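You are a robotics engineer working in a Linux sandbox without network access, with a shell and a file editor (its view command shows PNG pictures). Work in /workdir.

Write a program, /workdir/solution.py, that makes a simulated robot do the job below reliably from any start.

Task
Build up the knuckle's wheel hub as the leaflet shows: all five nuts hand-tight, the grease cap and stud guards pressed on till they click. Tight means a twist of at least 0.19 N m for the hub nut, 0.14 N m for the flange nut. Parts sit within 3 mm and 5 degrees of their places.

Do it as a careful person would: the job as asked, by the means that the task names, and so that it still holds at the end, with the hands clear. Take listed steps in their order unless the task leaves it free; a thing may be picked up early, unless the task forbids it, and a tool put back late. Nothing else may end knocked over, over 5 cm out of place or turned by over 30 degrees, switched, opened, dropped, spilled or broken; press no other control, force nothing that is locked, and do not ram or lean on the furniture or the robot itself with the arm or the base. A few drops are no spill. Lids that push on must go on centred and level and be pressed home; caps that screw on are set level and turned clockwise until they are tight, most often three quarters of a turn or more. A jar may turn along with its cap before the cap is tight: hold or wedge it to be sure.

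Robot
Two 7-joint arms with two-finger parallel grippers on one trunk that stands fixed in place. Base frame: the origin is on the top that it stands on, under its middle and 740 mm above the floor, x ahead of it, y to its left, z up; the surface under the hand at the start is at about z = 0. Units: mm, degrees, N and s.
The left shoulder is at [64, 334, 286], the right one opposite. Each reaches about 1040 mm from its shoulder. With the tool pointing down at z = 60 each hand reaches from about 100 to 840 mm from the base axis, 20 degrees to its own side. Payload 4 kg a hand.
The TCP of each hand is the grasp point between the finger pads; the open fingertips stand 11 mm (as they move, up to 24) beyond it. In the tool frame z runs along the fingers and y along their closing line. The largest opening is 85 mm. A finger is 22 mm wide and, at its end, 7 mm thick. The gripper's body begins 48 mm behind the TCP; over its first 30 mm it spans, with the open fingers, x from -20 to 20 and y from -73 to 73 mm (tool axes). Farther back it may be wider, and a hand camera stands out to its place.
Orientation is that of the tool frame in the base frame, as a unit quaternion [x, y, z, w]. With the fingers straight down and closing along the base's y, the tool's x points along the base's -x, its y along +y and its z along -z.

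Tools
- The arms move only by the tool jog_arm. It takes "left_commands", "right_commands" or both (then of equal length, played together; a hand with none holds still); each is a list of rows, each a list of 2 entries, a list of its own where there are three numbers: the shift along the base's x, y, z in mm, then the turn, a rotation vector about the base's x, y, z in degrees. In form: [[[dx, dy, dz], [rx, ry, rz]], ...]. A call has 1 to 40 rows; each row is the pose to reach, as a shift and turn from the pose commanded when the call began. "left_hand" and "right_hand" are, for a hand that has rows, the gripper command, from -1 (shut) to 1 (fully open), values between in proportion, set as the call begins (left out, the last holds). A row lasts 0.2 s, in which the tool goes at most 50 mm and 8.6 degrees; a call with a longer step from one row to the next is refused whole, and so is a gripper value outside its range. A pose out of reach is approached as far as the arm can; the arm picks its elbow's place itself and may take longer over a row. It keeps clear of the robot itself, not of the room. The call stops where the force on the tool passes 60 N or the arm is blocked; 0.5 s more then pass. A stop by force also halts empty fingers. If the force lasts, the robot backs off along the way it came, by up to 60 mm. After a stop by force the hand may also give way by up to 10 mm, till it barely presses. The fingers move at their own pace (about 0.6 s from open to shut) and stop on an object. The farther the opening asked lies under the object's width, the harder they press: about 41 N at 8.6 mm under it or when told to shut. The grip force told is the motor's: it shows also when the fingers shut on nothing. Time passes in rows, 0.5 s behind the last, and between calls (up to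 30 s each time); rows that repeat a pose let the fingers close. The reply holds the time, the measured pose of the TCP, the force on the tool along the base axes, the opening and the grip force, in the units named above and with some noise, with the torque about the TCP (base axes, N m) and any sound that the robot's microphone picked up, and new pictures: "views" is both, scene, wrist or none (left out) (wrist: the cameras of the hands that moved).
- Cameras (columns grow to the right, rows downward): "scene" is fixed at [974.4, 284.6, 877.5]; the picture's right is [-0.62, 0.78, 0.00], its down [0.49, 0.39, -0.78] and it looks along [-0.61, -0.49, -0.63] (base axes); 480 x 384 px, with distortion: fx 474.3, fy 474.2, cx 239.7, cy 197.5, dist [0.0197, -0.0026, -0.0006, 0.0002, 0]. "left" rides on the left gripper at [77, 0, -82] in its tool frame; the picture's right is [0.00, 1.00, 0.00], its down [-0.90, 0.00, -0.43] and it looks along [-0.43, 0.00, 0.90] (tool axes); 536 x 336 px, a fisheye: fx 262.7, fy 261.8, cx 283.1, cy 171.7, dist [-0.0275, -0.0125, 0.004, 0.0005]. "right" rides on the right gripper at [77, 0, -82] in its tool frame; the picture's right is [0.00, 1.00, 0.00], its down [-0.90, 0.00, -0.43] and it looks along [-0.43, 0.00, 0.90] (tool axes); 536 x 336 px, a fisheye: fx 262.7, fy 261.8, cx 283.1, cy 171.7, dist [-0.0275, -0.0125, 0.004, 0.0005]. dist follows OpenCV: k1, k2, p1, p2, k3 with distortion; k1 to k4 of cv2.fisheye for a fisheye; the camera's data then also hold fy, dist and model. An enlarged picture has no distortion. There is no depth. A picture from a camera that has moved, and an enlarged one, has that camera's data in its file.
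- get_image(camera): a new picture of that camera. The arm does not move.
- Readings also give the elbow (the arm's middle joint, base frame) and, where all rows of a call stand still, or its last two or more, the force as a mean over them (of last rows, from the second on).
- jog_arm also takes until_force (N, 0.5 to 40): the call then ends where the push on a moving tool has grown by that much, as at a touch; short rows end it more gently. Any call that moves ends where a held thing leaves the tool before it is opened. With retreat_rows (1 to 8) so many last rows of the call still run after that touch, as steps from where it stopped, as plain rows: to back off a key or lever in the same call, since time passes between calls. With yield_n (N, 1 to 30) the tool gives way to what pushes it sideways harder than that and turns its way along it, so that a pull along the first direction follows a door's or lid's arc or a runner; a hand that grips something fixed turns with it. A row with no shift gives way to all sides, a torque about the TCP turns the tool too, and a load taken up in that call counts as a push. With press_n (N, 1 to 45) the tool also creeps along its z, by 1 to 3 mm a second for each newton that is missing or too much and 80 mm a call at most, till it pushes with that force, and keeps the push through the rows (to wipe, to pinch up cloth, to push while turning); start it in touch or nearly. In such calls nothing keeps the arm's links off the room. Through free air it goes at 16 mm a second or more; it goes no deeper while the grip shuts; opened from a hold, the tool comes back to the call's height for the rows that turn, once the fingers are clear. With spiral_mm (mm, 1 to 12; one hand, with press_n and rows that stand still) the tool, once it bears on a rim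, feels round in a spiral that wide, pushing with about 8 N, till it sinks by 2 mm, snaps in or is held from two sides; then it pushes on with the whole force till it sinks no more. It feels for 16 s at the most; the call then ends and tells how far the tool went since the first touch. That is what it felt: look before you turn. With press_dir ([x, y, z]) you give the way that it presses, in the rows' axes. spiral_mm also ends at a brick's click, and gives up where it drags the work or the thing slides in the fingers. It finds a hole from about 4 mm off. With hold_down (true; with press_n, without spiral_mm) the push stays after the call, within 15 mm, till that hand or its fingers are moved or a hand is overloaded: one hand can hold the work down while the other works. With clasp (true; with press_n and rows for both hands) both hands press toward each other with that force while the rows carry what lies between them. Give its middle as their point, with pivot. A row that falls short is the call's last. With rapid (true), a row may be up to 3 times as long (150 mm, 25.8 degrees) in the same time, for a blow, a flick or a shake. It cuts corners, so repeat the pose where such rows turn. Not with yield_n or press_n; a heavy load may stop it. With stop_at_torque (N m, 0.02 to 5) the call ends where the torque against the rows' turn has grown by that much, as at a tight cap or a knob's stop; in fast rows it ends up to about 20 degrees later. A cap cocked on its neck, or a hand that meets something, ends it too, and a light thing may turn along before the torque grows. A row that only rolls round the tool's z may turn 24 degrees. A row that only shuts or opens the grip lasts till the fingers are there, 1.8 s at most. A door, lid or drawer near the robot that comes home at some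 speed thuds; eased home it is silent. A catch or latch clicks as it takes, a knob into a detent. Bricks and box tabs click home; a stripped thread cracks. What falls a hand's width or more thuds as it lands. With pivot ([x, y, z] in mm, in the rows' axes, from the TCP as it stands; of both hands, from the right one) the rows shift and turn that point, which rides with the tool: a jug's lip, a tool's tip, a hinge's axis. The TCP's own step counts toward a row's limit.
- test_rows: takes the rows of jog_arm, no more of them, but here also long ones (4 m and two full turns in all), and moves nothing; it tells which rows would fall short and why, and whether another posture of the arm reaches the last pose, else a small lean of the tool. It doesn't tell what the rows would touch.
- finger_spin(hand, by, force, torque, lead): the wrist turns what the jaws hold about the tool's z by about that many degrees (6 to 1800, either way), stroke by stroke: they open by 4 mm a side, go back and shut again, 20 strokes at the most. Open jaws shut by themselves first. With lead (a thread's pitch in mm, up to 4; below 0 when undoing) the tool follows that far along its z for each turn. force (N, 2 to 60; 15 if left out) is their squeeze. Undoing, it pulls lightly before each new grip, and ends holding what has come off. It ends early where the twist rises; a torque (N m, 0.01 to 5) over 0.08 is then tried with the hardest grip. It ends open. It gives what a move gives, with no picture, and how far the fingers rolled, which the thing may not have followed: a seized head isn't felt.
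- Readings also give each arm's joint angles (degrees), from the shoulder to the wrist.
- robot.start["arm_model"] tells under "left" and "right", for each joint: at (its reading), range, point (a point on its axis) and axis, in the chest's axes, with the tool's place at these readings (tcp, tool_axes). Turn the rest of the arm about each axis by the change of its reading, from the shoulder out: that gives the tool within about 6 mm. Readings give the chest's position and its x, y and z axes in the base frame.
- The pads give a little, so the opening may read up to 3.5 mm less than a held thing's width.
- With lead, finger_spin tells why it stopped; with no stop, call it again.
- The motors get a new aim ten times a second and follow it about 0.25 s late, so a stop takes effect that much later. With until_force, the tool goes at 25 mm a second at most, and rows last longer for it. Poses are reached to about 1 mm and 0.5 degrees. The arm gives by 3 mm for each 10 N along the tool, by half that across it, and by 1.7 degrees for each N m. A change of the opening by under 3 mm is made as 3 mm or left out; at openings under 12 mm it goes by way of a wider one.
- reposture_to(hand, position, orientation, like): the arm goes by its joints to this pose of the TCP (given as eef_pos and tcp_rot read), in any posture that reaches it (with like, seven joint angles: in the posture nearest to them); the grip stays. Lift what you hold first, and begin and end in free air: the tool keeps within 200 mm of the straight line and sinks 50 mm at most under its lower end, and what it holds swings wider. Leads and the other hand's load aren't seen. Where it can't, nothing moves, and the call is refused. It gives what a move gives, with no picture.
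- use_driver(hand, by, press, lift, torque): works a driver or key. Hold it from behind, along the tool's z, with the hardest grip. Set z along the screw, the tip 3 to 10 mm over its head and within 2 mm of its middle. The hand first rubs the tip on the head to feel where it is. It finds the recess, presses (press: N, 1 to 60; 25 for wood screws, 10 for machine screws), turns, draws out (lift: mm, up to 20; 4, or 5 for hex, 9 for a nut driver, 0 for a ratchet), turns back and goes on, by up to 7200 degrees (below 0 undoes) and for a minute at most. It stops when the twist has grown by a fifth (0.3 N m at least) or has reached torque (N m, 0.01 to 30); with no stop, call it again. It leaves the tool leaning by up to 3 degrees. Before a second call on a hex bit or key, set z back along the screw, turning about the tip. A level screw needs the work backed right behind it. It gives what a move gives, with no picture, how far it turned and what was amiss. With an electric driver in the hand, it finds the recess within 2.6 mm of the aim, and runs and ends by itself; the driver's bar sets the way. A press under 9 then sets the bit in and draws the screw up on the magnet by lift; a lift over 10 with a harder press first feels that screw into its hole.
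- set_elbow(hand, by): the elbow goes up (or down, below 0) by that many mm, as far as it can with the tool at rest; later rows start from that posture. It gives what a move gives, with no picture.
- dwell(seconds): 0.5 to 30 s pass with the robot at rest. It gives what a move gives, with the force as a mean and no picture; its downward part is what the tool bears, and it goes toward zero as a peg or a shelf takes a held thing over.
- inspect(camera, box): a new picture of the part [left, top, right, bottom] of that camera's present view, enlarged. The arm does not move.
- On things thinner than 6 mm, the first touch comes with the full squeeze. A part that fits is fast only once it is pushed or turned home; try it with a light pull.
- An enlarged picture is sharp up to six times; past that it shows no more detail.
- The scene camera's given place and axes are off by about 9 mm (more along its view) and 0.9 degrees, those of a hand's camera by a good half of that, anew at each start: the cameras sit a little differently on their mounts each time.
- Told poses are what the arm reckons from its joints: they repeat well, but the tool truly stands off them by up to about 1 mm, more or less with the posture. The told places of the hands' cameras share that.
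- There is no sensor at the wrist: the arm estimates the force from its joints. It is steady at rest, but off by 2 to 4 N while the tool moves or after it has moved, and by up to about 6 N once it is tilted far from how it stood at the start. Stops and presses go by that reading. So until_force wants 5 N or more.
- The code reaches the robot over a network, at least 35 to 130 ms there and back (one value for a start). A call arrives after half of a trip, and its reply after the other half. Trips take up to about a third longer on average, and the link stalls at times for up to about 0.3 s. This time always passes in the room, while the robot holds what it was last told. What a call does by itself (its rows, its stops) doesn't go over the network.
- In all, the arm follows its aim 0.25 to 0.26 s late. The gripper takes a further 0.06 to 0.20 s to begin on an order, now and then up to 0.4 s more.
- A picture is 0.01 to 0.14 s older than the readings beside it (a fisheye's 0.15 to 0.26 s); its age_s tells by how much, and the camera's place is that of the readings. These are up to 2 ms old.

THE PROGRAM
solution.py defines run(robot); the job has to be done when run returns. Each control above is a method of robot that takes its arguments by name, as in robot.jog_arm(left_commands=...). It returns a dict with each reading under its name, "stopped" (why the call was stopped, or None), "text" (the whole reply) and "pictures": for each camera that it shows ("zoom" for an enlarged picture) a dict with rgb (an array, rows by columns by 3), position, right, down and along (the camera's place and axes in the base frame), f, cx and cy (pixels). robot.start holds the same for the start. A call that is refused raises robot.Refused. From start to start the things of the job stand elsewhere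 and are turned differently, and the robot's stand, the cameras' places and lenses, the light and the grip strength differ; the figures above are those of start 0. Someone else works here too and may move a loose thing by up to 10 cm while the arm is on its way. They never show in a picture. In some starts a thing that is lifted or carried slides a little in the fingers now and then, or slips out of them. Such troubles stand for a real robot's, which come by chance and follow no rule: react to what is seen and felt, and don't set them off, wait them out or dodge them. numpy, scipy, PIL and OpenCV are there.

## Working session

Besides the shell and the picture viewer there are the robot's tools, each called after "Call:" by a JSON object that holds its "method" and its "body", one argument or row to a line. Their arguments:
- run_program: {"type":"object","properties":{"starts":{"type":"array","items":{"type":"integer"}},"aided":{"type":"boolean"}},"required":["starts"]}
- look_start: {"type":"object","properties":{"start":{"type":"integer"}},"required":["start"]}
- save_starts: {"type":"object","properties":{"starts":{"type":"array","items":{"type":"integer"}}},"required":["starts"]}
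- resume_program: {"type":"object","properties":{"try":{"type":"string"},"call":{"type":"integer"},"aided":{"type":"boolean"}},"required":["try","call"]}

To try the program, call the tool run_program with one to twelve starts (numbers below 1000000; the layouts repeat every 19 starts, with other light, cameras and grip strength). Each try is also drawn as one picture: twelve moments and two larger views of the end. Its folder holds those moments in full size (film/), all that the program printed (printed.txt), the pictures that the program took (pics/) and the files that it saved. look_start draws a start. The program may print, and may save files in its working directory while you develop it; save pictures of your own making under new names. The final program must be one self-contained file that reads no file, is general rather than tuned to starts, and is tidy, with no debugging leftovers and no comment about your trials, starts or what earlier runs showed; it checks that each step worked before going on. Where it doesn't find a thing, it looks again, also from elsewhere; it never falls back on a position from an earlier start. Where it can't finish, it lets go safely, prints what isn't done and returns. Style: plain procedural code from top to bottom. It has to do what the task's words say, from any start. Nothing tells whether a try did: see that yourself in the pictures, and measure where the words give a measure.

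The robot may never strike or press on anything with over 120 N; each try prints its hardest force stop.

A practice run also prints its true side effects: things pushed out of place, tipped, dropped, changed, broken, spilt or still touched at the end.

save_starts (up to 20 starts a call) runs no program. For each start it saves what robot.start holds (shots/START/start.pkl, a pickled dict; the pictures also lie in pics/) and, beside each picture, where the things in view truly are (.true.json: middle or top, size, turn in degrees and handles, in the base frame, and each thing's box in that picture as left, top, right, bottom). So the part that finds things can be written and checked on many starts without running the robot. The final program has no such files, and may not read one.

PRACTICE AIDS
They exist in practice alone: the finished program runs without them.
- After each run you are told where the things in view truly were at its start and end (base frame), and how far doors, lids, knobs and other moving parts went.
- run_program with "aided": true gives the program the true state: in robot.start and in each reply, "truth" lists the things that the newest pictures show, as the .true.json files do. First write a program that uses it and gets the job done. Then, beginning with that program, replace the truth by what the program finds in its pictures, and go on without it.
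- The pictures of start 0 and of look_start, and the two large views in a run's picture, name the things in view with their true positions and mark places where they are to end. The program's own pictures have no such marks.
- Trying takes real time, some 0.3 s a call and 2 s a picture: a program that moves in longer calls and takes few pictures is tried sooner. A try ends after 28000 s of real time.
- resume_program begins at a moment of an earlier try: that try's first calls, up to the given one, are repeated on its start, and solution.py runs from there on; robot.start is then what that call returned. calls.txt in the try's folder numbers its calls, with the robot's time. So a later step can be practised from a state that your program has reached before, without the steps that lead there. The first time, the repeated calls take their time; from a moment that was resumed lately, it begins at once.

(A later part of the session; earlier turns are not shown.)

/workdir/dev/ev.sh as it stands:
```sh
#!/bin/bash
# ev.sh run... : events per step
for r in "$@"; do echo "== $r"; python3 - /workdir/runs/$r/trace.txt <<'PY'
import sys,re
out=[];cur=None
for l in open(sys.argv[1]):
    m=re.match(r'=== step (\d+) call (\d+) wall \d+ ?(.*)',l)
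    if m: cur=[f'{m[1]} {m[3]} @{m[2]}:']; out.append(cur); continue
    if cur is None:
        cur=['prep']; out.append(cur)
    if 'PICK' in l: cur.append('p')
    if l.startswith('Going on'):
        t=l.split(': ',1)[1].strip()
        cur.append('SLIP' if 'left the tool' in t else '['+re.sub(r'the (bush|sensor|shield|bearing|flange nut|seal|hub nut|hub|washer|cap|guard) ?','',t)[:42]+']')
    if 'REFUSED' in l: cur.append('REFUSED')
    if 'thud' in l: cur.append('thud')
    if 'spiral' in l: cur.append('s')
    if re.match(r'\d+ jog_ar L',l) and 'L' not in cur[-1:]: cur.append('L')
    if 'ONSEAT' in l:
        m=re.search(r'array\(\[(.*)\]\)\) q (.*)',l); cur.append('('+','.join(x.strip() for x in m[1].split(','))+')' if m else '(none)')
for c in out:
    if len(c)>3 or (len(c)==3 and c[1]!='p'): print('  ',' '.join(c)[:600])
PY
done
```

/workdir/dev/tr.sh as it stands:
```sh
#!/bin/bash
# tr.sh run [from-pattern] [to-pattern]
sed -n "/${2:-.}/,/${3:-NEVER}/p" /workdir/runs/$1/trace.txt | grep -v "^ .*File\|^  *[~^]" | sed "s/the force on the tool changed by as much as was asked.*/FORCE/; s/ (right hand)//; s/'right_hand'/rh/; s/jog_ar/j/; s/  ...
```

Call:
{"method": "run_program", "body": {
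  "starts": [1012,1013,1014,1015,1016,1017,1018,1019,1020,1021,1022,1023],
  "aided": false
}}

```text
start 1012: the program ran to its end; ended at 2066 s after 543 calls; force stops 0; side effects: none; picture: runs/037_start1012/film.png
truly, at the start (base frame, mm): splash shield middle [187.0, -693.0, 8.0], turned -6.0 degrees; bearing unit middle [353.0, -647.0, 24.0], turned -97.0 degrees; grease seal middle [241.0, -545.0, 4.0], turned -72.0 degrees; wheel hub middle [130.0, -139.0, 38.0], turned -159.0 degrees; hub washer middle [215.0, 85.0, 14.0], turned 90.0 degrees; guide bush middle [440.0, 167.0, 15.0], turned -62.0 degrees; guide bush middle [469.0, -143.0, 15.0], turned 118.0 degrees; speed sensor middle [494.0, 7.0, 19.0], turned -141.0 degrees; flange nut middle [198.0, 196.0, 7.0], turned -108.0 degrees; flange nut middle [259.0, 39.0, 7.0], turned 71.0 degrees; flange nut middle [378.0, 60.0, 7.0], turned 10.0 degrees; flange nut middle [416.0, -314.0, 7.0], turned -169.0 degrees; hub nut middle [273.0, -144.0, 7.0], turned -32.0 degrees; grease cap middle [423.0, -28.0, 12.0], turned -119.0 degrees; stud guard middle [166.0, 46.0, 13.0], turned -98.0 degrees; stud guard middle [395.0, -140.0, 13.0], turned 101.0 degrees
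truly, at the end (base frame, mm): splash shield middle [299.0, -316.0, 237.0], turned 91.0 degrees; bearing unit middle [315.0, -300.0, 231.0], turned -90.0 degrees; grease seal middle [315.0, -300.0, 255.0], turned -12.0 degrees; wheel hub middle [315.0, -300.0, 250.0], turned -180.0 degrees; hub washer middle [315.0, -300.0, 277.0], turned 29.0 degrees; guide bush middle [405.0, -362.0, 220.0], turned -123.0 degrees; guide bush middle [405.0, -234.0, 220.0], turned 106.0 degrees; speed sensor middle [274.0, -213.0, 237.0], turned -66.0 degrees; flange nut middle [351.0, -343.0, 243.0], turned 132.0 degrees; flange nut middle [279.0, -257.0, 243.0], turned 25.0 degrees; flange nut middle [279.0, -343.0, 243.0], turned -44.0 degrees; flange nut middle [351.0, -257.0, 243.0], turned -148.0 degrees; hub nut middle [315.0, -300.0, 285.0], turned -95.0 degrees; grease cap middle [315.0, -300.0, 288.0], turned -149.0 degrees; stud guard middle [281.0, -335.0, 278.0], turned -168.0 degrees; stud guard middle [350.0, -265.0, 278.0], turned 88.0 degrees
finished at 2064.4 wall 3277

start 1013: the program ran to its end; ended at 2101 s after 578 calls; force stops 0; side effects: none; picture: runs/037_start1013/film.png
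truly, at the start (base frame, mm): splash shield middle [217.0, -703.0, 8.0], turned -74.0 degrees; bearing unit middle [419.0, -533.0, 24.0], turned 117.0 degrees; grease seal middle [466.0, -700.0, 4.0], turned 128.0 degrees; wheel hub middle [215.0, -65.0, 42.0], turned 90.0 degrees; hub washer middle [215.0, 85.0, 14.0], turned 90.0 degrees; guide bush middle [91.0, -11.0, 15.0], turned -142.0 degrees; guide bush middle [423.0, -285.0, 15.0], turned -59.0 degrees; speed sensor middle [130.0, -127.0, 19.0], turned 178.0 degrees; flange nut middle [180.0, -163.0, 7.0], turned 113.0 degrees; flange nut middle [354.0, 168.0, 7.0], turned 26.0 degrees; flange nut middle [434.0, -232.0, 7.0], turned -117.0 degrees; flange nut middle [496.0, -240.0, 7.0], turned -155.0 degrees; hub nut middle [414.0, 115.0, 7.0], turned -122.0 degrees; grease cap middle [408.0, -44.0, 12.0], turned 21.0 degrees; stud guard middle [442.0, -369.0, 13.0], turned 137.0 degrees; stud guard middle [459.0, -164.0, 13.0], turned -102.0 degrees
truly, at the end (base frame, mm): splash shield middle [299.0, -315.0, 237.0], turned 90.0 degrees; bearing unit middle [315.0, -300.0, 231.0], turned 90.0 degrees; grease seal middle [315.0, -300.0, 255.0], turned 173.0 degrees; wheel hub middle [315.0, -300.0, 250.0], turned 0.0 degrees; hub washer middle [315.0, -300.0, 277.0], turned 31.0 degrees; guide bush middle [405.0, -362.0, 220.0], turned 141.0 degrees; guide bush middle [405.0, -234.0, 220.0], turned -88.0 degrees; speed sensor middle [274.0, -213.0, 237.0], turned 68.0 degrees; flange nut middle [351.0, -343.0, 243.0], turned 10.0 degrees; flange nut middle [279.0, -343.0, 243.0], turned -30.0 degrees; flange nut middle [351.0, -257.0, 243.0], turned -132.0 degrees; flange nut middle [279.0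, -257.0, 243.0], turned 179.0 degrees; hub nut middle [315.0, -300.0, 285.0], turned 177.0 degrees; grease cap middle [315.0, -300.0, 288.0], turned -9.0 degrees; stud guard middle [350.0, -265.0, 278.0], turned -179.0 degrees; stud guard middle [280.0, -266.0, 278.0], turned -112.0 degrees
finished at 2099.1 wall 3227

start 1014: the program ran to its end; ended at 1926 s after 540 calls; force stops 0; side effects: none; picture: runs/037_start1014/film.png
truly, at the start (base frame, mm): splash shield middle [307.0, -697.0, 8.0], turned 30.0 degrees; bearing unit middle [235.0, -472.0, 24.0], turned 32.0 degrees; grease seal middle [366.0, -509.0, 4.0], turned 168.0 degrees; wheel hub middle [108.0, -138.0, 38.0], turned 58.0 degrees; hub washer middle [215.0, 85.0, 14.0], turned 90.0 degrees; guide bush middle [462.0, -317.0, 15.0], turned 97.0 degrees; guide bush middle [256.0, -128.0, 15.0], turned 103.0 degrees; speed sensor middle [486.0, 11.0, 19.0], turned 171.0 degrees; flange nut middle [457.0, -402.0, 7.0], turned 164.0 degrees; flange nut middle [437.0, -104.0, 7.0], turned -48.0 degrees; flange nut middle [461.0, -245.0, 7.0], turned -146.0 degrees; flange nut middle [374.0, -153.0, 7.0], turned 106.0 degrees; hub nut middle [402.0, 160.0, 7.0], turned -145.0 degrees; grease cap middle [144.0, 5.0, 12.0], turned -1.0 degrees; stud guard middle [248.0, 9.0, 13.0], turned 66.0 degrees; stud guard middle [469.0, -189.0, 13.0], turned -15.0 degrees
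truly, at the end (base frame, mm): splash shield middle [300.0, -315.0, 237.0], turned 90.0 degrees; bearing unit middle [315.0, -300.0, 231.0], turned 90.0 degrees; grease seal middle [315.0, -300.0, 255.0], turned -161.0 degrees; wheel hub middle [315.0, -300.0, 250.0], turned 0.0 degrees; hub washer middle [315.0, -300.0, 277.0], turned 30.0 degrees; guide bush middle [405.0, -234.0, 220.0], turned 108.0 degrees; guide bush middle [405.0, -362.0, 220.0], turned 121.0 degrees; speed sensor middle [274.0, -213.0, 237.0], turned -118.0 degrees; flange nut middle [279.0, -257.0, 243.0], turned 77.0 degrees; flange nut middle [279.0, -343.0, 243.0], turned -102.0 degrees; flange nut middle [351.0, -343.0, 243.0], turned 163.0 degrees; flange nut middle [351.0, -257.0, 243.0], turned 62.0 degrees; hub nut middle [315.0, -300.0, 285.0], turned 146.0 degrees; grease cap middle [315.0, -300.0, 288.0], turned -46.0 degrees; stud guard middle [280.0, -334.0, 278.0], turned 0.0 degrees; stud guard middle [350.0, -266.0, 278.0], turned -14.0 degrees
finished at 1924.4 wall 3098

start 1015: the program ran to its end; ended at 1877 s after 524 calls; force stops 0; side effects: none; picture: runs/037_start1015/film.png
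truly, at the start (base frame, mm): splash shield middle [173.0, -528.0, 8.0], turned 146.0 degrees; bearing unit middle [433.0, -414.0, 24.0], turned -72.0 degrees; grease seal middle [447.0, -559.0, 4.0], turned -64.0 degrees; wheel hub middle [263.0, -30.0, 38.0], turned -52.0 degrees; hub washer middle [215.0, 135.0, 14.0], turned 90.0 degrees; guide bush middle [293.0, 166.0, 15.0], turned -140.0 degrees; guide bush middle [381.0, 142.0, 15.0], turned -5.0 degrees; speed sensor middle [183.0, -275.0, 29.0], turned -55.0 degrees; flange nut middle [391.0, 42.0, 7.0], turned 24.0 degrees; flange nut middle [469.0, -208.0, 7.0], turned -61.0 degrees; flange nut middle [459.0, -138.0, 7.0], turned -115.0 degrees; flange nut middle [470.0, 134.0, 7.0], turned -114.0 degrees; hub nut middle [97.0, 236.0, 7.0], turned 171.0 degrees; grease cap middle [381.0, 254.0, 12.0], turned -72.0 degrees; stud guard middle [56.0, -101.0, 13.0], turned -89.0 degrees; stud guard middle [450.0, 10.0, 13.0], turned -96.0 degrees
truly, at the end (base frame, mm): splash shield middle [299.0, -265.0, 237.0], turned 90.0 degrees; bearing unit middle [315.0, -250.0, 231.0], turned -90.0 degrees; grease seal middle [315.0, -250.0, 255.0], turned -19.0 degrees; wheel hub middle [315.0, -250.0, 250.0], turned -90.0 degrees; hub washer middle [315.0, -250.0, 277.0], turned 30.0 degrees; guide bush middle [405.0, -312.0, 220.0], turned 159.0 degrees; guide bush middle [405.0, -184.0, 220.0], turned -34.0 degrees; speed sensor middle [274.0, -163.0, 237.0], turned 128.0 degrees; flange nut middle [279.0, -293.0, 243.0], turned -29.0 degrees; flange nut middle [279.0, -207.0, 243.0], turned -106.0 degrees; flange nut middle [351.0, -207.0, 243.0], turned -157.0 degrees; flange nut middle [351.0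, -293.0, 243.0], turned -170.0 degrees; hub nut middle [214.0, -18.0, 11.0], turned 127.0 degrees; grease cap middle [381.0, 254.0, 12.0], turned -72.0 degrees; stud guard middle [56.0, -101.0, 13.0], turned -89.0 degrees; stud guard middle [450.0, 10.0, 13.0], turned -96.0 degrees
^
  File "solution.py", line 1793, in install
    raise RuntimeError(f'the {kind} could not be fitted')
RuntimeError: the hub nut could not be fitted

failed in step hub nut 1845.4

start 1016: the program ran to its end; ended at 2315 s after 655 calls; force stops 0; side effects: none; picture: runs/037_start1016/film.png
truly, at the start (base frame, mm): splash shield middle [159.0, -603.0, 8.0], turned -69.0 degrees; bearing unit middle [438.0, -487.0, 24.0], turned 114.0 degrees; grease seal middle [407.0, -620.0, 4.0], turned -104.0 degrees; wheel hub middle [226.0, -140.0, 36.0], turned 22.0 degrees; hub washer middle [215.0, 85.0, 14.0], turned 90.0 degrees; guide bush middle [475.0, -77.0, 15.0], turned 52.0 degrees; guide bush middle [57.0, -239.0, 15.0], turned -178.0 degrees; speed sensor middle [173.0, -221.0, 29.0], turned -165.0 degrees; flange nut middle [403.0, 5.0, 7.0], turned 91.0 degrees; flange nut middle [25.0, -141.0, 7.0], turned 39.0 degrees; flange nut middle [414.0, -274.0, 7.0], turned -102.0 degrees; flange nut middle [425.0, -53.0, 7.0], turned 155.0 degrees; hub nut middle [302.0, 193.0, 7.0], turned -173.0 degrees; grease cap middle [307.0, 90.0, 12.0], turned -56.0 degrees; stud guard middle [388.0, 127.0, 13.0], turned 44.0 degrees; stud guard middle [431.0, -233.0, 13.0], turned -82.0 degrees
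truly, at the end (base frame, mm): splash shield middle [298.0, -316.0, 237.0], turned 90.0 degrees; bearing unit middle [315.0, -300.0, 231.0], turned 90.0 degrees; grease seal middle [316.0, -300.0, 255.0], turned -58.0 degrees; wheel hub middle [315.0, -300.0, 250.0], turned 180.0 degrees; hub washer middle [315.0, -300.0, 277.0], turned 30.0 degrees; guide bush middle [405.0, -362.0, 220.0], turned 99.0 degrees; guide bush middle [405.0, -234.0, 220.0], turned 164.0 degrees; speed sensor middle [274.0, -213.0, 237.0], turned 56.0 degrees; flange nut middle [279.0, -343.0, 243.0], turned 29.0 degrees; flange nut middle [279.0, -257.0, 243.0], turned 115.0 degrees; flange nut middle [351.0, -257.0, 243.0], turned -85.0 degrees; flange nut middle [351.0, -343.0, 243.0], turned 103.0 degrees; hub nut middle [315.0, -300.0, 285.0], turned 101.0 degrees; grease cap middle [315.0, -300.0, 289.0], turned -116.0 degrees; stud guard middle [350.0, -335.0, 278.0], turned -8.0 degrees; stud guard middle [281.0, -335.0, 278.0], turned 138.0 degrees
finished at 2313.2 wall 3830

start 1017: the program ran to its end; ended at 1982 s after 568 calls; force stops 0; side effects: none; picture: runs/037_start1017/film.png
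truly, at the start (base frame, mm): splash shield middle [220.0, -582.0, 8.0], turned 29.0 degrees; bearing unit middle [421.0, -583.0, 24.0], turned 146.0 degrees; grease seal middle [263.0, -753.0, 4.0], turned 73.0 degrees; wheel hub middle [163.0, -148.0, 38.0], turned -6.0 degrees; hub washer middle [215.0, 85.0, 14.0], turned 90.0 degrees; guide bush middle [270.0, 35.0, 15.0], turned 25.0 degrees; guide bush middle [458.0, 30.0, 15.0], turned -90.0 degrees; speed sensor middle [211.0, 52.0, 19.0], turned 73.0 degrees; flange nut middle [70.0, -87.0, 7.0], turned -137.0 degrees; flange nut middle [287.0, -54.0, 7.0], turned 28.0 degrees; flange nut middle [396.0, 14.0, 7.0], turned 155.0 degrees; flange nut middle [461.0, -291.0, 7.0], turned 53.0 degrees; hub nut middle [320.0, 223.0, 7.0], turned 129.0 degrees; grease cap middle [420.0, -142.0, 12.0], turned -161.0 degrees; stud guard middle [378.0, 238.0, 13.0], turned 75.0 degrees; stud guard middle [297.0, 100.0, 13.0], turned 67.0 degrees
truly, at the end (base frame, mm): splash shield middle [298.0, -315.0, 237.0], turned 90.0 degrees; bearing unit middle [315.0, -300.0, 231.0], turned -91.0 degrees; grease seal middle [315.0, -300.0, 255.0], turned 149.0 degrees; wheel hub middle [315.0, -300.0, 250.0], turned -90.0 degrees; hub washer middle [315.0, -300.0, 277.0], turned 30.0 degrees; guide bush middle [405.0, -234.0, 220.0], turned -18.0 degrees; guide bush middle [405.0, -362.0, 220.0], turned -138.0 degrees; speed sensor middle [274.0, -213.0, 237.0], turned 119.0 degrees; flange nut middle [351.0, -343.0, 243.0], turned 170.0 degrees; flange nut middle [351.0, -257.0, 243.0], turned 5.0 degrees; flange nut middle [279.0, -343.0, 243.0], turned 92.0 degrees; flange nut middle [279.0, -257.0, 243.0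], turned 116.0 degrees; hub nut middle [315.0, -300.0, 285.0], turned 57.0 degrees; grease cap middle [315.0, -300.0, 288.0], turned -176.0 degrees; stud guard middle [280.0, -335.0, 278.0], turned 13.0 degrees; stud guard middle [280.0, -265.0, 278.0], turned 12.0 degrees
finished at 1980.9 wall 3179

start 1018: the program ran to its end; ended at 2157 s after 683 calls; force stops 0; side effects: none; picture: runs/037_start1018/film.png
truly, at the start (base frame, mm): splash shield middle [178.0, -582.0, 8.0], turned -83.0 degrees; bearing unit middle [375.0, -564.0, 24.0], turned -172.0 degrees; grease seal middle [416.0, -712.0, 4.0], turned -168.0 degrees; wheel hub middle [273.0, -127.0, 36.0], turned 49.0 degrees; hub washer middle [215.0, 85.0, 14.0], turned 90.0 degrees; guide bush middle [475.0, -37.0, 15.0], turned 87.0 degrees; guide bush middle [384.0, 8.0, 15.0], turned -15.0 degrees; speed sensor middle [267.0, -20.0, 8.0], turned 153.0 degrees; flange nut middle [105.0, -89.0, 7.0], turned 52.0 degrees; flange nut middle [365.0, 242.0, 7.0], turned 62.0 degrees; flange nut middle [288.0, 152.0, 7.0], turned -128.0 degrees; flange nut middle [286.0, 41.0, 7.0], turned 126.0 degrees; hub nut middle [195.0, 170.0, 7.0], turned -158.0 degrees; grease cap middle [412.0, 77.0, 12.0], turned -25.0 degrees; stud guard middle [459.0, -166.0, 13.0], turned -147.0 degrees; stud guard middle [421.0, -257.0, 13.0], turned -73.0 degrees
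truly, at the end (base frame, mm): splash shield middle [300.0, -317.0, 237.0], turned 90.0 degrees; bearing unit middle [315.0, -300.0, 231.0], turned -90.0 degrees; grease seal middle [316.0, -300.0, 255.0], turned -110.0 degrees; wheel hub middle [234.0, -760.0, 38.0], turned 120.0 degrees; hub washer middle [215.0, 85.0, 14.0], turned 90.0 degrees; guide bush middle [405.0, -362.0, 220.0], turned 40.0 degrees; guide bush middle [405.0, -234.0, 220.0], turned -45.0 degrees; speed sensor middle [274.0, -213.0, 237.0], turned 48.0 degrees; flange nut middle [351.0, -257.0, 243.0], turned -26.0 degrees; flange nut middle [351.0, -343.0, 243.0], turned -75.0 degrees; flange nut middle [279.0, -343.0, 243.0], turned 150.0 degrees; flange nut middle [279.0, -257.0, 243.0], turned 24.0 degrees; hub nut middle [195.0, 170.0, 7.0], turned -158.0 degrees; grease cap middle [412.0, 77.0, 12.0], turned -25.0 degrees; stud guard middle [459.0, -166.0, 13.0], turned -147.0 degrees; stud guard middle [421.0, -257.0, 13.0], turned -73.0 degrees
^^^^^
  File "solution.py", line 1793, in install
    raise RuntimeError(f'the {kind} could not be fitted')
RuntimeError: the hub could not be fitted

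failed in step hub 2154.7

start 1019: the program ran to its end; ended at 2259 s after 637 calls; force stops 0; side effects: none; picture: runs/037_start1019/film.png
truly, at the start (base frame, mm): splash shield middle [225.0, -552.0, 8.0], turned 124.0 degrees; bearing unit middle [432.0, -491.0, 24.0], turned 41.0 degrees; grease seal middle [444.0, -682.0, 4.0], turned 132.0 degrees; wheel hub middle [219.0, 34.0, 34.0], turned 108.0 degrees; hub washer middle [215.0, 85.0, 14.0], turned 90.0 degrees; guide bush middle [354.0, -136.0, 15.0], turned 124.0 degrees; guide bush middle [144.0, 149.0, 15.0], turned -73.0 degrees; speed sensor middle [205.0, -283.0, 29.0], turned -10.0 degrees; flange nut middle [154.0, -112.0, 7.0], turned -106.0 degrees; flange nut middle [346.0, 178.0, 7.0], turned 4.0 degrees; flange nut middle [431.0, -366.0, 7.0], turned 138.0 degrees; flange nut middle [468.0, -273.0, 7.0], turned -92.0 degrees; hub nut middle [399.0, 77.0, 7.0], turned 106.0 degrees; grease cap middle [480.0, -108.0, 12.0], turned -148.0 degrees; stud guard middle [455.0, -196.0, 13.0], turned 44.0 degrees; stud guard middle [394.0, -185.0, 13.0], turned 124.0 degrees
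truly, at the end (base frame, mm): splash shield middle [300.0, -315.0, 237.0], turned 90.0 degrees; bearing unit middle [315.0, -300.0, 231.0], turned 90.0 degrees; grease seal middle [316.0, -300.0, 255.0], turned 177.0 degrees; wheel hub middle [315.0, -300.0, 250.0], turned -90.0 degrees; hub washer middle [315.0, -300.0, 277.0], turned 30.0 degrees; guide bush middle [405.0, -234.0, 220.0], turned 108.0 degrees; guide bush middle [405.0, -362.0, 220.0], turned -163.0 degrees; speed sensor middle [274.0, -213.0, 237.0], turned 110.0 degrees; flange nut middle [351.0, -257.0, 243.0], turned -144.0 degrees; flange nut middle [351.0, -343.0, 243.0], turned -76.0 degrees; flange nut middle [279.0, -257.0, 243.0], turned -105.0 degrees; flange nut middle [279.0, -343.0, 243.0], turned -98.0 degrees; hub nut middle [315.0, -300.0, 285.0], turned 40.0 degrees; grease cap middle [315.0, -300.0, 288.0], turned -162.0 degrees; stud guard middle [350.0, -334.0, 278.0], turned 19.0 degrees; stud guard middle [349.0, -265.0, 278.0], turned 165.0 degrees
finished at 2257.8 wall 3511

start 1020: the program ran to its end; ended at 2013 s after 571 calls; force stops 0; side effects: none; picture: runs/037_start1020/film.png
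truly, at the start (base frame, mm): splash shield middle [225.0, -696.0, 8.0], turned -63.0 degrees; bearing unit middle [435.0, -463.0, 24.0], turned 180.0 degrees; grease seal middle [417.0, -355.0, 4.0], turned -177.0 degrees; wheel hub middle [165.0, -96.0, 38.0], turned -60.0 degrees; hub washer middle [215.0, 85.0, 14.0], turned 90.0 degrees; guide bush middle [190.0, 12.0, 15.0], turned 7.0 degrees; guide bush middle [481.0, 33.0, 15.0], turned -176.0 degrees; speed sensor middle [392.0, -195.0, 19.0], turned -62.0 degrees; flange nut middle [277.0, 22.0, 7.0], turned -117.0 degrees; flange nut middle [483.0, -33.0, 7.0], turned -121.0 degrees; flange nut middle [119.0, 69.0, 7.0], turned -130.0 degrees; flange nut middle [381.0, 154.0, 7.0], turned -11.0 degrees; hub nut middle [381.0, -97.0, 7.0], turned 75.0 degrees; grease cap middle [422.0, 73.0, 12.0], turned 60.0 degrees; stud guard middle [323.0, -142.0, 13.0], turned -55.0 degrees; stud guard middle [424.0, -56.0, 13.0], turned 173.0 degrees
truly, at the end (base frame, mm): splash shield middle [299.0, -315.0, 237.0], turned 90.0 degrees; bearing unit middle [315.0, -300.0, 231.0], turned -89.0 degrees; grease seal middle [316.0, -300.0, 255.0], turned -161.0 degrees; wheel hub middle [315.0, -300.0, 250.0], turned -90.0 degrees; hub washer middle [315.0, -300.0, 277.0], turned 29.0 degrees; guide bush middle [405.0, -234.0, 220.0], turned -50.0 degrees; guide bush middle [405.0, -362.0, 220.0], turned 142.0 degrees; speed sensor middle [274.0, -213.0, 237.0], turned -141.0 degrees; flange nut middle [279.0, -257.0, 243.0], turned 178.0 degrees; flange nut middle [279.0, -343.0, 243.0], turned -164.0 degrees; flange nut middle [351.0, -257.0, 243.0], turned 140.0 degrees; flange nut middle [351.0, -343.0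, 243.0], turned -109.0 degrees; hub nut middle [315.0, -300.0, 285.0], turned 26.0 degrees; grease cap middle [315.0, -300.0, 288.0], turned 15.0 degrees; stud guard middle [350.0, -335.0, 278.0], turned -177.0 degrees; stud guard middle [350.0, -265.0, 278.0], turned 151.0 degrees
finished at 2011.4 wall 3165

start 1021: the program ran to its end; ended at 1965 s after 579 calls; force stops 0; side effects: none; picture: runs/037_start1021/film.png
truly, at the start (base frame, mm): splash shield middle [218.0, -541.0, 8.0], turned -98.0 degrees; bearing unit middle [406.0, -541.0, 24.0], turned -67.0 degrees; grease seal middle [389.0, -731.0, 4.0], turned -132.0 degrees; wheel hub middle [205.0, -129.0, 38.0], turned 175.0 degrees; hub washer middle [215.0, 85.0, 14.0], turned 90.0 degrees; guide bush middle [193.0, 28.0, 15.0], turned 153.0 degrees; guide bush middle [149.0, 173.0, 15.0], turned -59.0 degrees; speed sensor middle [293.0, 80.0, 19.0], turned -6.0 degrees; flange nut middle [379.0, -77.0, 7.0], turned -164.0 degrees; flange nut middle [121.0, 21.0, 7.0], turned 89.0 degrees; flange nut middle [348.0, 170.0, 7.0], turned -138.0 degrees; flange nut middle [371.0, -155.0, 7.0], turned 31.0 degrees; hub nut middle [498.0, 21.0, 7.0], turned -1.0 degrees; grease cap middle [235.0, 225.0, 12.0], turned -11.0 degrees; stud guard middle [301.0, -142.0, 13.0], turned 95.0 degrees; stud guard middle [428.0, 1.0, 13.0], turned 12.0 degrees
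truly, at the end (base frame, mm): splash shield middle [299.0, -317.0, 237.0], turned 90.0 degrees; bearing unit middle [315.0, -300.0, 231.0], turned -90.0 degrees; grease seal middle [316.0, -300.0, 255.0], turned -72.0 degrees; wheel hub middle [315.0, -300.0, 250.0], turned 90.0 degrees; hub washer middle [315.0, -300.0, 277.0], turned 29.0 degrees; guide bush middle [405.0, -234.0, 220.0], turned 93.0 degrees; guide bush middle [405.0, -362.0, 220.0], turned -150.0 degrees; speed sensor middle [274.0, -213.0, 237.0], turned 50.0 degrees; flange nut middle [279.0, -257.0, 243.0], turned 133.0 degrees; flange nut middle [279.0, -343.0, 243.0], turned -30.0 degrees; flange nut middle [351.0, -343.0, 243.0], turned 132.0 degrees; flange nut middle [351.0, -257.0, 243.0], turned -26.0 degrees; hub nut middle [315.0, -300.0, 285.0], turned -91.0 degrees; grease cap middle [315.0, -300.0, 288.0], turned -69.0 degrees; stud guard middle [350.0, -266.0, 278.0], turned 69.0 degrees; stud guard middle [280.0, -335.0, 278.0], turned -24.0 degrees
finished at 1964.0 wall 3128

start 1022: the program ran to its end; ended at 2066 s after 620 calls; force stops 0; side effects: none; picture: runs/037_start1022/film.png
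truly, at the start (base frame, mm): splash shield middle [178.0, -684.0, 8.0], turned 35.0 degrees; bearing unit middle [336.0, -484.0, 24.0], turned -75.0 degrees; grease seal middle [422.0, -758.0, 4.0], turned -25.0 degrees; wheel hub middle [138.0, -89.0, 38.0], turned -155.0 degrees; hub washer middle [215.0, 85.0, 14.0], turned 90.0 degrees; guide bush middle [480.0, 24.0, 15.0], turned -107.0 degrees; guide bush middle [400.0, 4.0, 15.0], turned -130.0 degrees; speed sensor middle [329.0, 98.0, 19.0], turned 148.0 degrees; flange nut middle [405.0, 67.0, 7.0], turned 150.0 degrees; flange nut middle [129.0, 47.0, 7.0], turned -25.0 degrees; flange nut middle [401.0, -356.0, 7.0], turned -173.0 degrees; flange nut middle [462.0, 131.0, 7.0], turned -179.0 degrees; hub nut middle [460.0, -316.0, 7.0], turned 88.0 degrees; grease cap middle [429.0, 181.0, 12.0], turned 85.0 degrees; stud guard middle [135.0, 8.0, 13.0], turned 169.0 degrees; stud guard middle [360.0, -135.0, 13.0], turned -39.0 degrees
truly, at the end (base frame, mm): splash shield middle [299.0, -316.0, 237.0], turned 90.0 degrees; bearing unit middle [315.0, -300.0, 231.0], turned -90.0 degrees; grease seal middle [315.0, -300.0, 255.0], turned 35.0 degrees; wheel hub middle [315.0, -300.0, 250.0], turned 180.0 degrees; hub washer middle [315.0, -300.0, 277.0], turned 30.0 degrees; guide bush middle [405.0, -234.0, 220.0], turned -135.0 degrees; guide bush middle [405.0, -362.0, 220.0], turned 27.0 degrees; speed sensor middle [274.0, -213.0, 237.0], turned -155.0 degrees; flange nut middle [279.0, -343.0, 243.0], turned 59.0 degrees; flange nut middle [279.0, -257.0, 243.0], turned -107.0 degrees; flange nut middle [351.0, -257.0, 243.0], turned -133.0 degrees; flange nut middle [351.0, -343.0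, 243.0], turned 71.0 degrees; hub nut middle [315.0, -300.0, 285.0], turned 70.0 degrees; grease cap middle [315.0, -300.0, 288.0], turned 40.0 degrees; stud guard middle [280.0, -266.0, 278.0], turned 145.0 degrees; stud guard middle [350.0, -266.0, 278.0], turned -41.0 degrees
finished at 2064.3 wall 3230

start 1023: the program ran to its end; ended at 2078 s after 586 calls; force stops 0; side effects: none; picture: runs/037_start1023/film.png
truly, at the start (base frame, mm): splash shield middle [260.0, -685.0, 8.0], turned -95.0 degrees; bearing unit middle [407.0, -507.0, 24.0], turned 156.0 degrees; grease seal middle [437.0, -731.0, 4.0], turned 146.0 degrees; wheel hub middle [339.0, 187.0, 38.0], turned -108.0 degrees; hub washer middle [215.0, 85.0, 14.0], turned 90.0 degrees; guide bush middle [387.0, -84.0, 15.0], turned 91.0 degrees; guide bush middle [91.0, -59.0, 15.0], turned -142.0 degrees; speed sensor middle [200.0, 124.0, 19.0], turned -53.0 degrees; flange nut middle [347.0, 68.0, 7.0], turned -57.0 degrees; flange nut middle [159.0, -165.0, 7.0], turned -104.0 degrees; flange nut middle [374.0, -24.0, 7.0], turned 91.0 degrees; flange nut middle [431.0, -203.0, 7.0], turned -100.0 degrees; hub nut middle [143.0, -71.0, 7.0], turned -148.0 degrees; grease cap middle [251.0, -150.0, 12.0], turned -71.0 degrees; stud guard middle [477.0, -93.0, 13.0], turned 27.0 degrees; stud guard middle [448.0, -258.0, 13.0], turned -1.0 degrees
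truly, at the end (base frame, mm): splash shield middle [300.0, -316.0, 237.0], turned 90.0 degrees; bearing unit middle [315.0, -300.0, 231.0], turned -90.0 degrees; grease seal middle [315.0, -300.0, 255.0], turned -154.0 degrees; wheel hub middle [315.0, -300.0, 250.0], turned -180.0 degrees; hub washer middle [315.0, -300.0, 277.0], turned 31.0 degrees; guide bush middle [405.0, -234.0, 220.0], turned 78.0 degrees; guide bush middle [405.0, -362.0, 220.0], turned 141.0 degrees; speed sensor middle [274.0, -213.0, 237.0], turned -34.0 degrees; flange nut middle [279.0, -343.0, 243.0], turned -134.0 degrees; flange nut middle [351.0, -343.0, 243.0], turned -151.0 degrees; flange nut middle [279.0, -257.0, 243.0], turned 18.0 degrees; flange nut middle [351.0, -257.0, 243.0], turned -130.0 degrees; hub nut middle [315.0, -300.0, 285.0], turned 131.0 degrees; grease cap middle [315.0, -300.0, 288.0], turned -93.0 degrees; stud guard middle [281.0, -335.0, 278.0], turned -11.0 degrees; stud guard middle [350.0, -266.0, 278.0], turned 29.0 degrees
finished at 2076.3 wall 3122
```

```bash
cd /workdir; for i in $(seq 1012 1023); do dev/ev.sh 037_start$i | grep -v "flange nut @[0-9]*: p s ([^)]*) ([^)]*)$\|hub nut @[0-9]*: p s ([^)]*) ([^)]*)$\|: p s ([^)]*)$\|cap @[0-9]*: ([^)]*) p \(s \)\?([^)]*)$" | cut -c1-330; done; dev/tr.sh 037_start1018 "step 10 " | grep -v "^[0-9]* \(j [0-9]* t\|repost\|look\)" | head -70 | cut -c1-150
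```

```text
== 037_start1012
== 037_start1013
   4 bearing @152: p [is not in the fingers] p s (0.2,0.4,0.6)
   8 flange nut @301: L p s (9.,0.4,0.5) (-2.6,1.6,0.2)
== 037_start1014
== 037_start1015
   12 hub nut @375: p thud SLIP (none) (none) [there is no way to grasp ] (none) (none) [there is no way to grasp ] (none) (none) [there is no way to grasp ] (none) (none) (none) [there is no way to grasp ]
== 037_start1016
   0 bush @67: p [is not in the fingers] p (1.9,1.9,0.8)
   7 flange nut @274: p SLIP (none) p s (10.3,0.4,1.) (-1.1,0.9,0.2)
   10 hub @380: p [there is no room to set down] p SLIP (none) p [is no longer where it was] (none) p [is no longer where it was] (none) p (1.1,0.2,0.1)
== 037_start1017
   8 flange nut @279: L p s (9.2,0.1,0.8) (-2.7,1.4,0.7)
== 037_start1018
   2 sensor @107: p p (-0.5,2.,0.1)
   10 hub @383: p p p p p p p p p p p p
== 037_start1019
   2 sensor @108: L p s (-0.6,0.7,0.1)
   10 hub @364: p p [is no longer where it was] p p (1.5,0.4,0.2)
   16 guard @579: p [is not in the fingers] p (2.9,0.8,0.1)
== 037_start1020
   4 bearing @156: p [has slipped out] SLIP p (-0.,0.3,0.3)
   7 flange nut @260: p SLIP p s (10.8,0.6,1.2) (0.8,0.9,0.8)
   8 flange nut @310: [there is no way to grasp ] p s (10.5,0.9,0.6) (1.,0.4,0.9)
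== 037_start1021
== 037_start1022
   0 bush @68: p [is not in the fingers] p (1.4,0.2,0.7)
   1 bush @104: p thud SLIP (none) (none) p (none) p (1.4,2.,0.9)
== 037_start1023
   6 flange nut @215: p [is no longer where it was] p s (10.9,1.5,1.) (-2.4,1.6,0.7)
   8 flange nut @294: L p s (10.2,0.4,0.8) (-0.3,0.5,0.6)
   13 cap @451: (1.4,0.6,0.1) p SLIP (none) p (-1.,0.8,0.7)
=== step 10 call 383 wall 2120 hub
 PICK hub [299.1 -111.1 15.4] yaw -130.7 axis [-39. -24.7] tilt 54 slant 33 askew 85
396 j 17 {rh: 0.69} t1476 [296. -59.3 103.] F [-0.3 0.9 -0.5] op 72.0 0 q3 3 
399 j 3 {'until_force': 14} t1485 [291.7 -113.3 30.4] F [0.5 2.3 0.4] op 72.0 0 q3 4 
400 j 1 {rh: -1.0} t1487 [291.7 -113.5 30.4] F [0.5 2.1 0.5] op 35.7 26 q3 4 
 INHAND hub shift [-2.7 -0.4 -19.3] turn [0.6 49. -0.4] rel [-12.1 195.9 62.6] yaw 10.0 axis [-42.4 -36.4] q 0.72
405 set_el 0 {'by': 200} t1499 [310.3 19. 115.1] F [-1.2 -0.2 -5.3] op 35.3 24 q3 -20 
407 j 8 {'until_force': 8} t1503 [336.1 189.3 83.8] F [-1.3 0.3 -3.9] op 34.9 24 q3 -40 stopped in row 4: FORCE
408 j 1 {rh: 0.65} t1504 [334.9 189.2 83.9] F [-1.5 0.4 1.6] op 70.3 0 q3 -41 
409 set_el 0 {'by': 200} t1507 [335. 189.2 83.8] F [-1.6 -0.4 1.6] op 70.3 0 q3 -6 
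 GONE hub [335.4 189.7 99.2]
 NEW hub [321.8 213.4 76.8] tilt 180 s 1.55
 PICK hub [321.8 214.7 78.] yaw -150.1 axis [-0.1 0.1] tilt 180 slant 50 askew 130
431 j 19 {rh: 0.69} t1567 [331. 176.9 130.6] F [-1.8 0. 1.] op 70.3 0 q3 -15 
434 j 3 {'until_force': 14} t1576 [327.4 211.6 50.7] F [-0.3 0.5 2.] op 70.3 0 q3 -17 
435 j 1 {rh: -1.0} t1577 [327.5 211.5 51.8] F [-0.4 1.4 1.6] op 35.9 26 q3 -17 
 INHAND hub shift [-0.2 0.2 -0.2] turn [-0.1 -0.1 -0.5] rel [5.4 513.4 105.7] yaw -149.5 axis [0. 0.] q 0.67
439 j 8 {'until_force': 8} t1583 [339.9 211.9 52.1] F [-0.6 -0.5 2.6] op 35.9 26 q3 -17 
440 j 1 {rh: 0.65} t1585 [339.9 211.9 52.2] F [-0.4 0.9 1.6] op 70.3 0 q3 -17 
 PICK hub [335. 215.7 78.8] yaw -164.7 axis [-0.2 0.3] tilt 180 slant 50 askew 130
453 j 19 {rh: 0.69} t1621 [342.6 176.5 133.1] F [-1.7 0.9 1.3] op 73.3 0 q3 -14 
457 j 3 {'until_force': 14} t1630 [341.4 213.2 52.4] F [-1.2 1.5 1.6] op 73.3 0 q3 -16 
458 j 1 {rh: -1.0} t1631 [341.2 213.2 52.6] F [0.4 -0.1 1.6] op 35.9 26 q3 -16 
 INHAND hub shift [0.4 -0.2 0.2] turn [-0.1 -0.1 -0.1] rel [19.7 514.6 105.7] yaw -164.7 axis [0. -0.1] q 0.66
462 j 8 {'until_force': 8} t1638 [340. 212.1 52.4] F [-1.4 1.3 0.5] op 35.9 25 q3 -17 stopped in row 8: FORCE
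463 j 1 {rh: 0.65} t1639 [340.1 212.1 52.5] F [-0.5 0.5 2.3] op 70.3 0 q3 -17 
 PICK hub [334.2 215. 76.5] yaw -179.3 axis [-0.6 0.4] tilt 179 slant 51 askew 130
476 j 19 {rh: 0.69} t1672 [342. 176.1 129.4] F [-0.8 0.4 0.9] op 70.3 0 q3 -14 
480 j 3 {'until_force': 14} t1680 [339.8 214.3 51.4] F [-1.2 1.6 2.8] op 70.3 0 q3 -16 
481 j 1 {rh: -1.0} t1682 [339.9 214.4 51.9] F [-1.6 1.6 2.4] op 35.9 26 q3 -16 
 INHAND hub shift [-0.2 0.1 -0.1] turn [-0. 0. -0.3] rel [19.8 514.2 106.1] yaw -179.2 axis [0.2 -0.] q 0.59
485 j 8 {'until_force': 8} t1689 [339.3 213.2 52.] F [-2.1 0.7 1.9] op 35.9 26 q3 -17 
486 j 1 {rh: 0.65} t1690 [339.4 213.2 52.] F [-1.5 0.4 2.] op 70.3 0 q3 -17 
 PICK hub [333.7 216.6 77.1] yaw 164.8 axis [-0.4 0.4] tilt 179 slant 51 askew 130
499 j 19 {rh: 0.69} t1726 [344.2 175.4 131.3] F [-0.6 1.5 1.3] op 73.3 0 q3 -14 
503 j 3 {'until_force': 14} t1736 [339.7 214.3 51.5] F [-1.8 0.9 1.2] op 73.3 0 q3 -17 
504 j 1 {rh: -1.0} t1737 [339.4 215. 52.] F [-1.8 1.3 1.3] op 35.9 26 q3 -17 
 INHAND hub shift [0.5 -0. 0.4] turn [0. -0. -0.] rel [20.8 515.1 107.3] yaw -105.0 axis [-0.6 -0.1] q 0.57
508 j 8 {'until_force': 8} t1744 [339. 212.5 52.2] F [-0.8 -0.3 -0.7] op 35.9 26 q3 -18 stopped in row 8: FORCE
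509 j 1 {rh: 0.65} t1745 [339. 212.6 52.3] F [-1.2 0.1 2.5] op 70.3 0 q3 -18 
 PICK hub [334.1 215.7 77.6] yaw -120.0 axis [-0.4 0.4] tilt 179 slant 51 askew 130
522 j 19 {rh: 0.69} t1778 [345. 174.9 131.5] F [-1.5 0.7 0.8] op 70.3 0 q3 -14 
525 j 3 {'until_force': 14} t1785 [339.7 213.8 52.3] F [0.3 0.8 1.6] op 70.3 0 q3 -17 
526 j 1 {rh: -1.0} t1786 [339.8 213.8 52.5] F [-0.1 0.5 1.7] op 35.9 26 q3 -17 
 INHAND hub shift [0.6 -0.3 0.4] turn [-0.1 -0.1 0.3] rel [18.8 515.5 105.8] yaw -120.3 axis [0. -0.4] q 0.62
533 j 9 {'until_force': 8} t1816 [357.3 -589.3 52.7] F [-1. -0.9 -2.6] op 35.9 26 q3 28 stopped in row 9: FORCE
534 j 1 {rh: 0.65} t1818 [357.3 -589.3 52.8] F [-1.1 -0.6 0.5] op 70.3 0 q3 28 
535 set_el 0 {'by': 200} t1819 [357.2 -589.4 52.7] F [-0.2 -0.2 -0.3] op 70.3 0 q3 14 
 PICK hub [361.4 -584.5 77.8] yaw 134.9 axis [0.3 0.3] tilt 180 slant 50 askew 130
548 j 17 {rh: 0.69} t1851 [377.8 -580.4 135.5] F [-0.3 0.2 1.6] op 73.3 0 q3 -11 
553 j 3 {'until_force': 14} t1863 [367.8 -585.5 52.] F [-1.2 1.7 2.] op 73.3 0 q3 -8 
554 j 1 {rh: -1.0} t1865 [367.9 -585.5 52.] F [-1.6 1.7 2.] op 35.9 26 q3 -8 
 INHAND hub shift [0.6 -0.4 0.2] turn [-0.3 -0.3 0.2] rel [46.8 -282.7 107.] yaw 134.5 axis [-0.7 -0.1] q 0.62
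558 j 8 {'until_force': 8} t1871 [365.4 -588.2 52.1] F [-1.6 1. 2.8] op 35.9 25 q3 -8 
559 j 1 {rh: 0.65} t1873 [365.4 -588.3 52.2] F [-0.9 0.5 2.5] op 70.8 0 q3 -8 
 PICK hub [359.7 -585. 77.] yaw -150.1 axis [0.2 0.2] tilt 180 slant 50 askew 130
572 j 17 {rh: 0.69} t1907 [375. -580.9 135.6] F [-1.2 0.8 1.2] op 70.8 0 q3 -10 
575 j 3 {'until_force': 14} t1916 [365.7 -585.8 52.1] F [-1.4 0.8 2.3] op 70.3 0 q3 -8 
576 j 1 {rh: -1.0} t1917 [365.4 -585.9 51.8] F [-1.5 0.1 1.8] op 35.9 26 q3 -9 
 INHAND hub shift [0.4 -0. 0.2] turn [-0.2 -0.1 -0.2] rel [44.9 -283.8 107.1] yaw -150.3 axis [-0.1 0.2] q 0.62
580 j 8 {'until_force': 8} t1924 [314.7 -662.8 51.8] F [-1.6 1.4 3.4] op 35.9 26 q3 -5 
581 j 1 {rh: 0.65} t1926 [314.8 -662.8 51.8] F [-1.2 0.2 1.5] op 70.3 0 q3 -5 
 PICK hub [309.6 -660.8 77.9] yaw -165.0 axis [0.2 0.1] tilt 180 slant 50 askew 130
595 j 17 {rh: 0.69} t1959 [327.6 -652.7 137.3] F [-1. 0.4 1.3] op 73.3 0 q3 -7 
598 j 3 {'until_force': 14} t1968 [315.5 -661.5 51.7] F [-0.4 1.3 2.4] op 73.3 0 q3 -4 
599 j 1 {rh: -1.0} t1969 [315.5 -661.5 51.8] F [-0.4 1.3 2.8] op 35.9 26 q3 -4 
 INHAND hub shift [0.3 -0.1 0.2] turn [-0. 0. 0.1] rel [-4.5 -359.3 107.5] yaw -164.9 axis [0.1 -0.1] q 0.61
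603 j 8 {'until_force': 8} t1976 [314.6 -662.9 51.7] F [-0.8 1.4 2.5] op 35.9 26 q3 -4 
604 j 1 {rh: 0.65} t1978 [314.6 -662.9 51.8] F [-0.3 0.5 2.3] op 70.3 0 q3 -4 
 PICK hub [309.2 -660.5 77.6] yaw 179.8 axis [0. 0.3] tilt 180 slant 50 askew 130
```

```bash
cd /workdir; dev/tr.sh 037_start1015 "step 12 " | grep -v "^[0-9]* \(j [0-9]* t.*0 q3 [-0-9]* $\|repost\|look\)" | head -50 | cut -c1-170
```

```text
=== step 12 call 375 wall 2168 hub nut
 PICK hub nut [96. 236.4 -0.4] yaw -4.3 axis [0. 0.] tilt 0 slant 20 askew 20
378 j 18 {rh: -0.15} t1430 [124.8 216.7 112.] F [-0.7 -1.5 1.2] op 35.6 0 q3 -9 
382 j 3 {'until_force': 14} t1435 [98.8 234.1 26.4] F [-0.2 -1.9 2.6] op 35.6 0 q3 -11 
383 j 1 {rh: -1.0} t1436 [98.9 234.1 26.6] F [-0.1 -1.7 3.2] op 24.0 42 q3 -11 
384 j 3 t1437 [97.6 235.2 58.] F [-0.2 -1.2 0.4] op 24.0 43 q3 -12 
 INHAND hub nut shift [-0.5 0.3 0.2] turn [0.1 -1.4 0.1] rel [-220.5 489.4 29.8] yaw -10.0 axis [1. -1.] q 0.70
386 j 13 t1442 [201.2 -0.5 200.3] F [-0.7 -2.1 2.3] op 24.0 43 q3 -3 
387 j 16 t1443 [222.8 -47.9 232.6] F [-1. -0.1 2.2] op 0.0 34 q3 1 heard: thud | stopped in row 3: the held thing left the tool
Going on after trouble with the hub nut: stopped in row 3: the held thing left the tool; the commanded pose is now the measured one
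388 j 7 t1445 [287.1 -196.6 322.1] F [-2.3 -1. 1.4] op 0.0 35 q3 14 
389 j 12 t1448 [309.7 -341.6 430.5] F [1. 0. 0.2] op 0.0 35 q3 22 
391 j 3 t1455 [315.8 -254. 396.4] F [0.3 -1.5 0.1] op 0.0 34 q3 13 
 ONSEAT hub nut None q 0.26
393 j 2 t1456 [371.3 -252.5 429.9] F [-1.8 0.1 0.8] op 0.0 34 q3 13 
395 j 4 t1461 [300.4 -90. 360.2] F [-0.3 0.5 0.9] op 0.0 35 q3 -4 
397 j 3 t1466 [313.8 -11.1 430.2] F [1.4 -1.1 1.7] op 0.0 35 q3 -2 
398 j 5 t1467 [179.4 -90.5 430.] F [-0.7 -1.4 0.8] op 0.0 34 q3 -7 
399 j 2 t1468 [180.5 -89.4 399.6] F [0.2 -0.5 0.9] op 0.0 34 q3 -7 
401 j 1 t1471 [179.9 -90.2 431.4] F [1.1 -0.6 0.3] op 0.0 34 q3 -7 
402 j 6 t1473 [251.1 99.8 429.3] F [-0.1 -0.9 0.6] op 0.0 34 q3 -7 
403 j 4 t1474 [170.4 129.9 399.9] F [1.2 -2.2 0.3] op 0.0 34 q3 -11 
 NEW hub nut [213.1 -17.5 3.5] tilt 0 s 1.76
405 j 3 t1490 [251.3 98.9 430.9] F [-0.2 0.4 1.4] op 0.0 34 q3 -8 
406 j 6 t1492 [241.2 77.2 431.] F [-0.4 -0.2 0.4] op 0.0 35 q3 -1 
407 j 7 t1494 [232.1 55.5 429.7] F [-1.4 -1.5 2.3] op 0.0 35 q3 5 
408 j 7 t1496 [219.8 30.2 430.] F [-0.6 -0.7 1.5] op 0.0 35 q3 10 
409 j 9 t1498 [170.5 47.7 142.3] F [-1.2 -1.1 1.7] op 0.0 34 q3 8 
411 j 8 t1503 [221.2 29.4 430.4] F [-0.1 -0.4 1.8] op 0.0 35 q3 11 
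412 j 4 t1505 [206.7 0.2 430.5] F [1.2 0.5 1.5] op 0.0 35 q3 7 
413 j 5 t1506 [190. -39.9 429.7] F [-0.3 -1.9 2.2] op 0.0 35 q3 5 
414 j 9 t1509 [134.6 -21.7 141.9] F [-0.7 -1.6 0.4] op 0.0 35 q3 2 
416 j 8 t1513 [189.4 -38.6 431.1] F [0.2 -0.6 1.7] op 0.0 35 q3 4 
418 j 3 t1518 [316.1 -253.3 396.7] F [0.7 -0.5 1.6] op 0.0 35 q3 26 
 ONSEAT hub nut None q 0.25
Going on after trouble with the hub nut: there is no way to grasp the hub nut
420 j 2 t1550 [370.1 -253.3 430.1] F [-0.7 0. 0.7] op 0.0 35 q3 27 
422 j 3 t1553 [316.7 -253.6 396.6] F [-0.5 -0.6 0.3] op 0.0 35 q3 26 
 ONSEAT hub nut None q 0.23
424 j 2 t1554 [370.8 -253.2 430.5] F [-0.4 -0.6 0.4] op 0.0 34 q3 25 
426 j 4 t1561 [190. -269.9 400.2] F [0.3 -0.9 0.] op 0.0 34 q3 0 
428 j 3 t1563 [287.3 -224.6 429.9] F [0. -0.5 0.3] op 0.0 35 q3 0 
430 j 4 t1567 [300.3 -90.6 359.5] F [-0.1 0.1 0.6] op 0.0 35 q3 -4 
 NEW hub nut [212.6 -19.1 3.2] tilt 0 s 1.83
432 j 3 t1578 [314.4 -11. 430.4] F [0.5 -1.1 0.6] op 0.0 34 q3 -1 
433 j 7 t1580 [284.8 4.6 430.1] F [-0.3 0.4 -0.4] op 0.0 34 q3 3 
434 j 7 t1582 [255. 17.8 431.1] F [-1. -0.9 1.4] op 0.0 34 q3 6 
435 j 8 t1584 [219.2 28.1 429.8] F [0.9 -0.2 0.6] op 0.0 34 q3 10 
436 j 9 t1588 [171.6 47.1 142.2] F [-0.5 -0.9 1.2] op 0.0 35 q3 7 
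438 j 8 t1592 [218.9 28.4 430.8] F [-0.3 0.1 1.2] op 0.0 34 q3 10 
```

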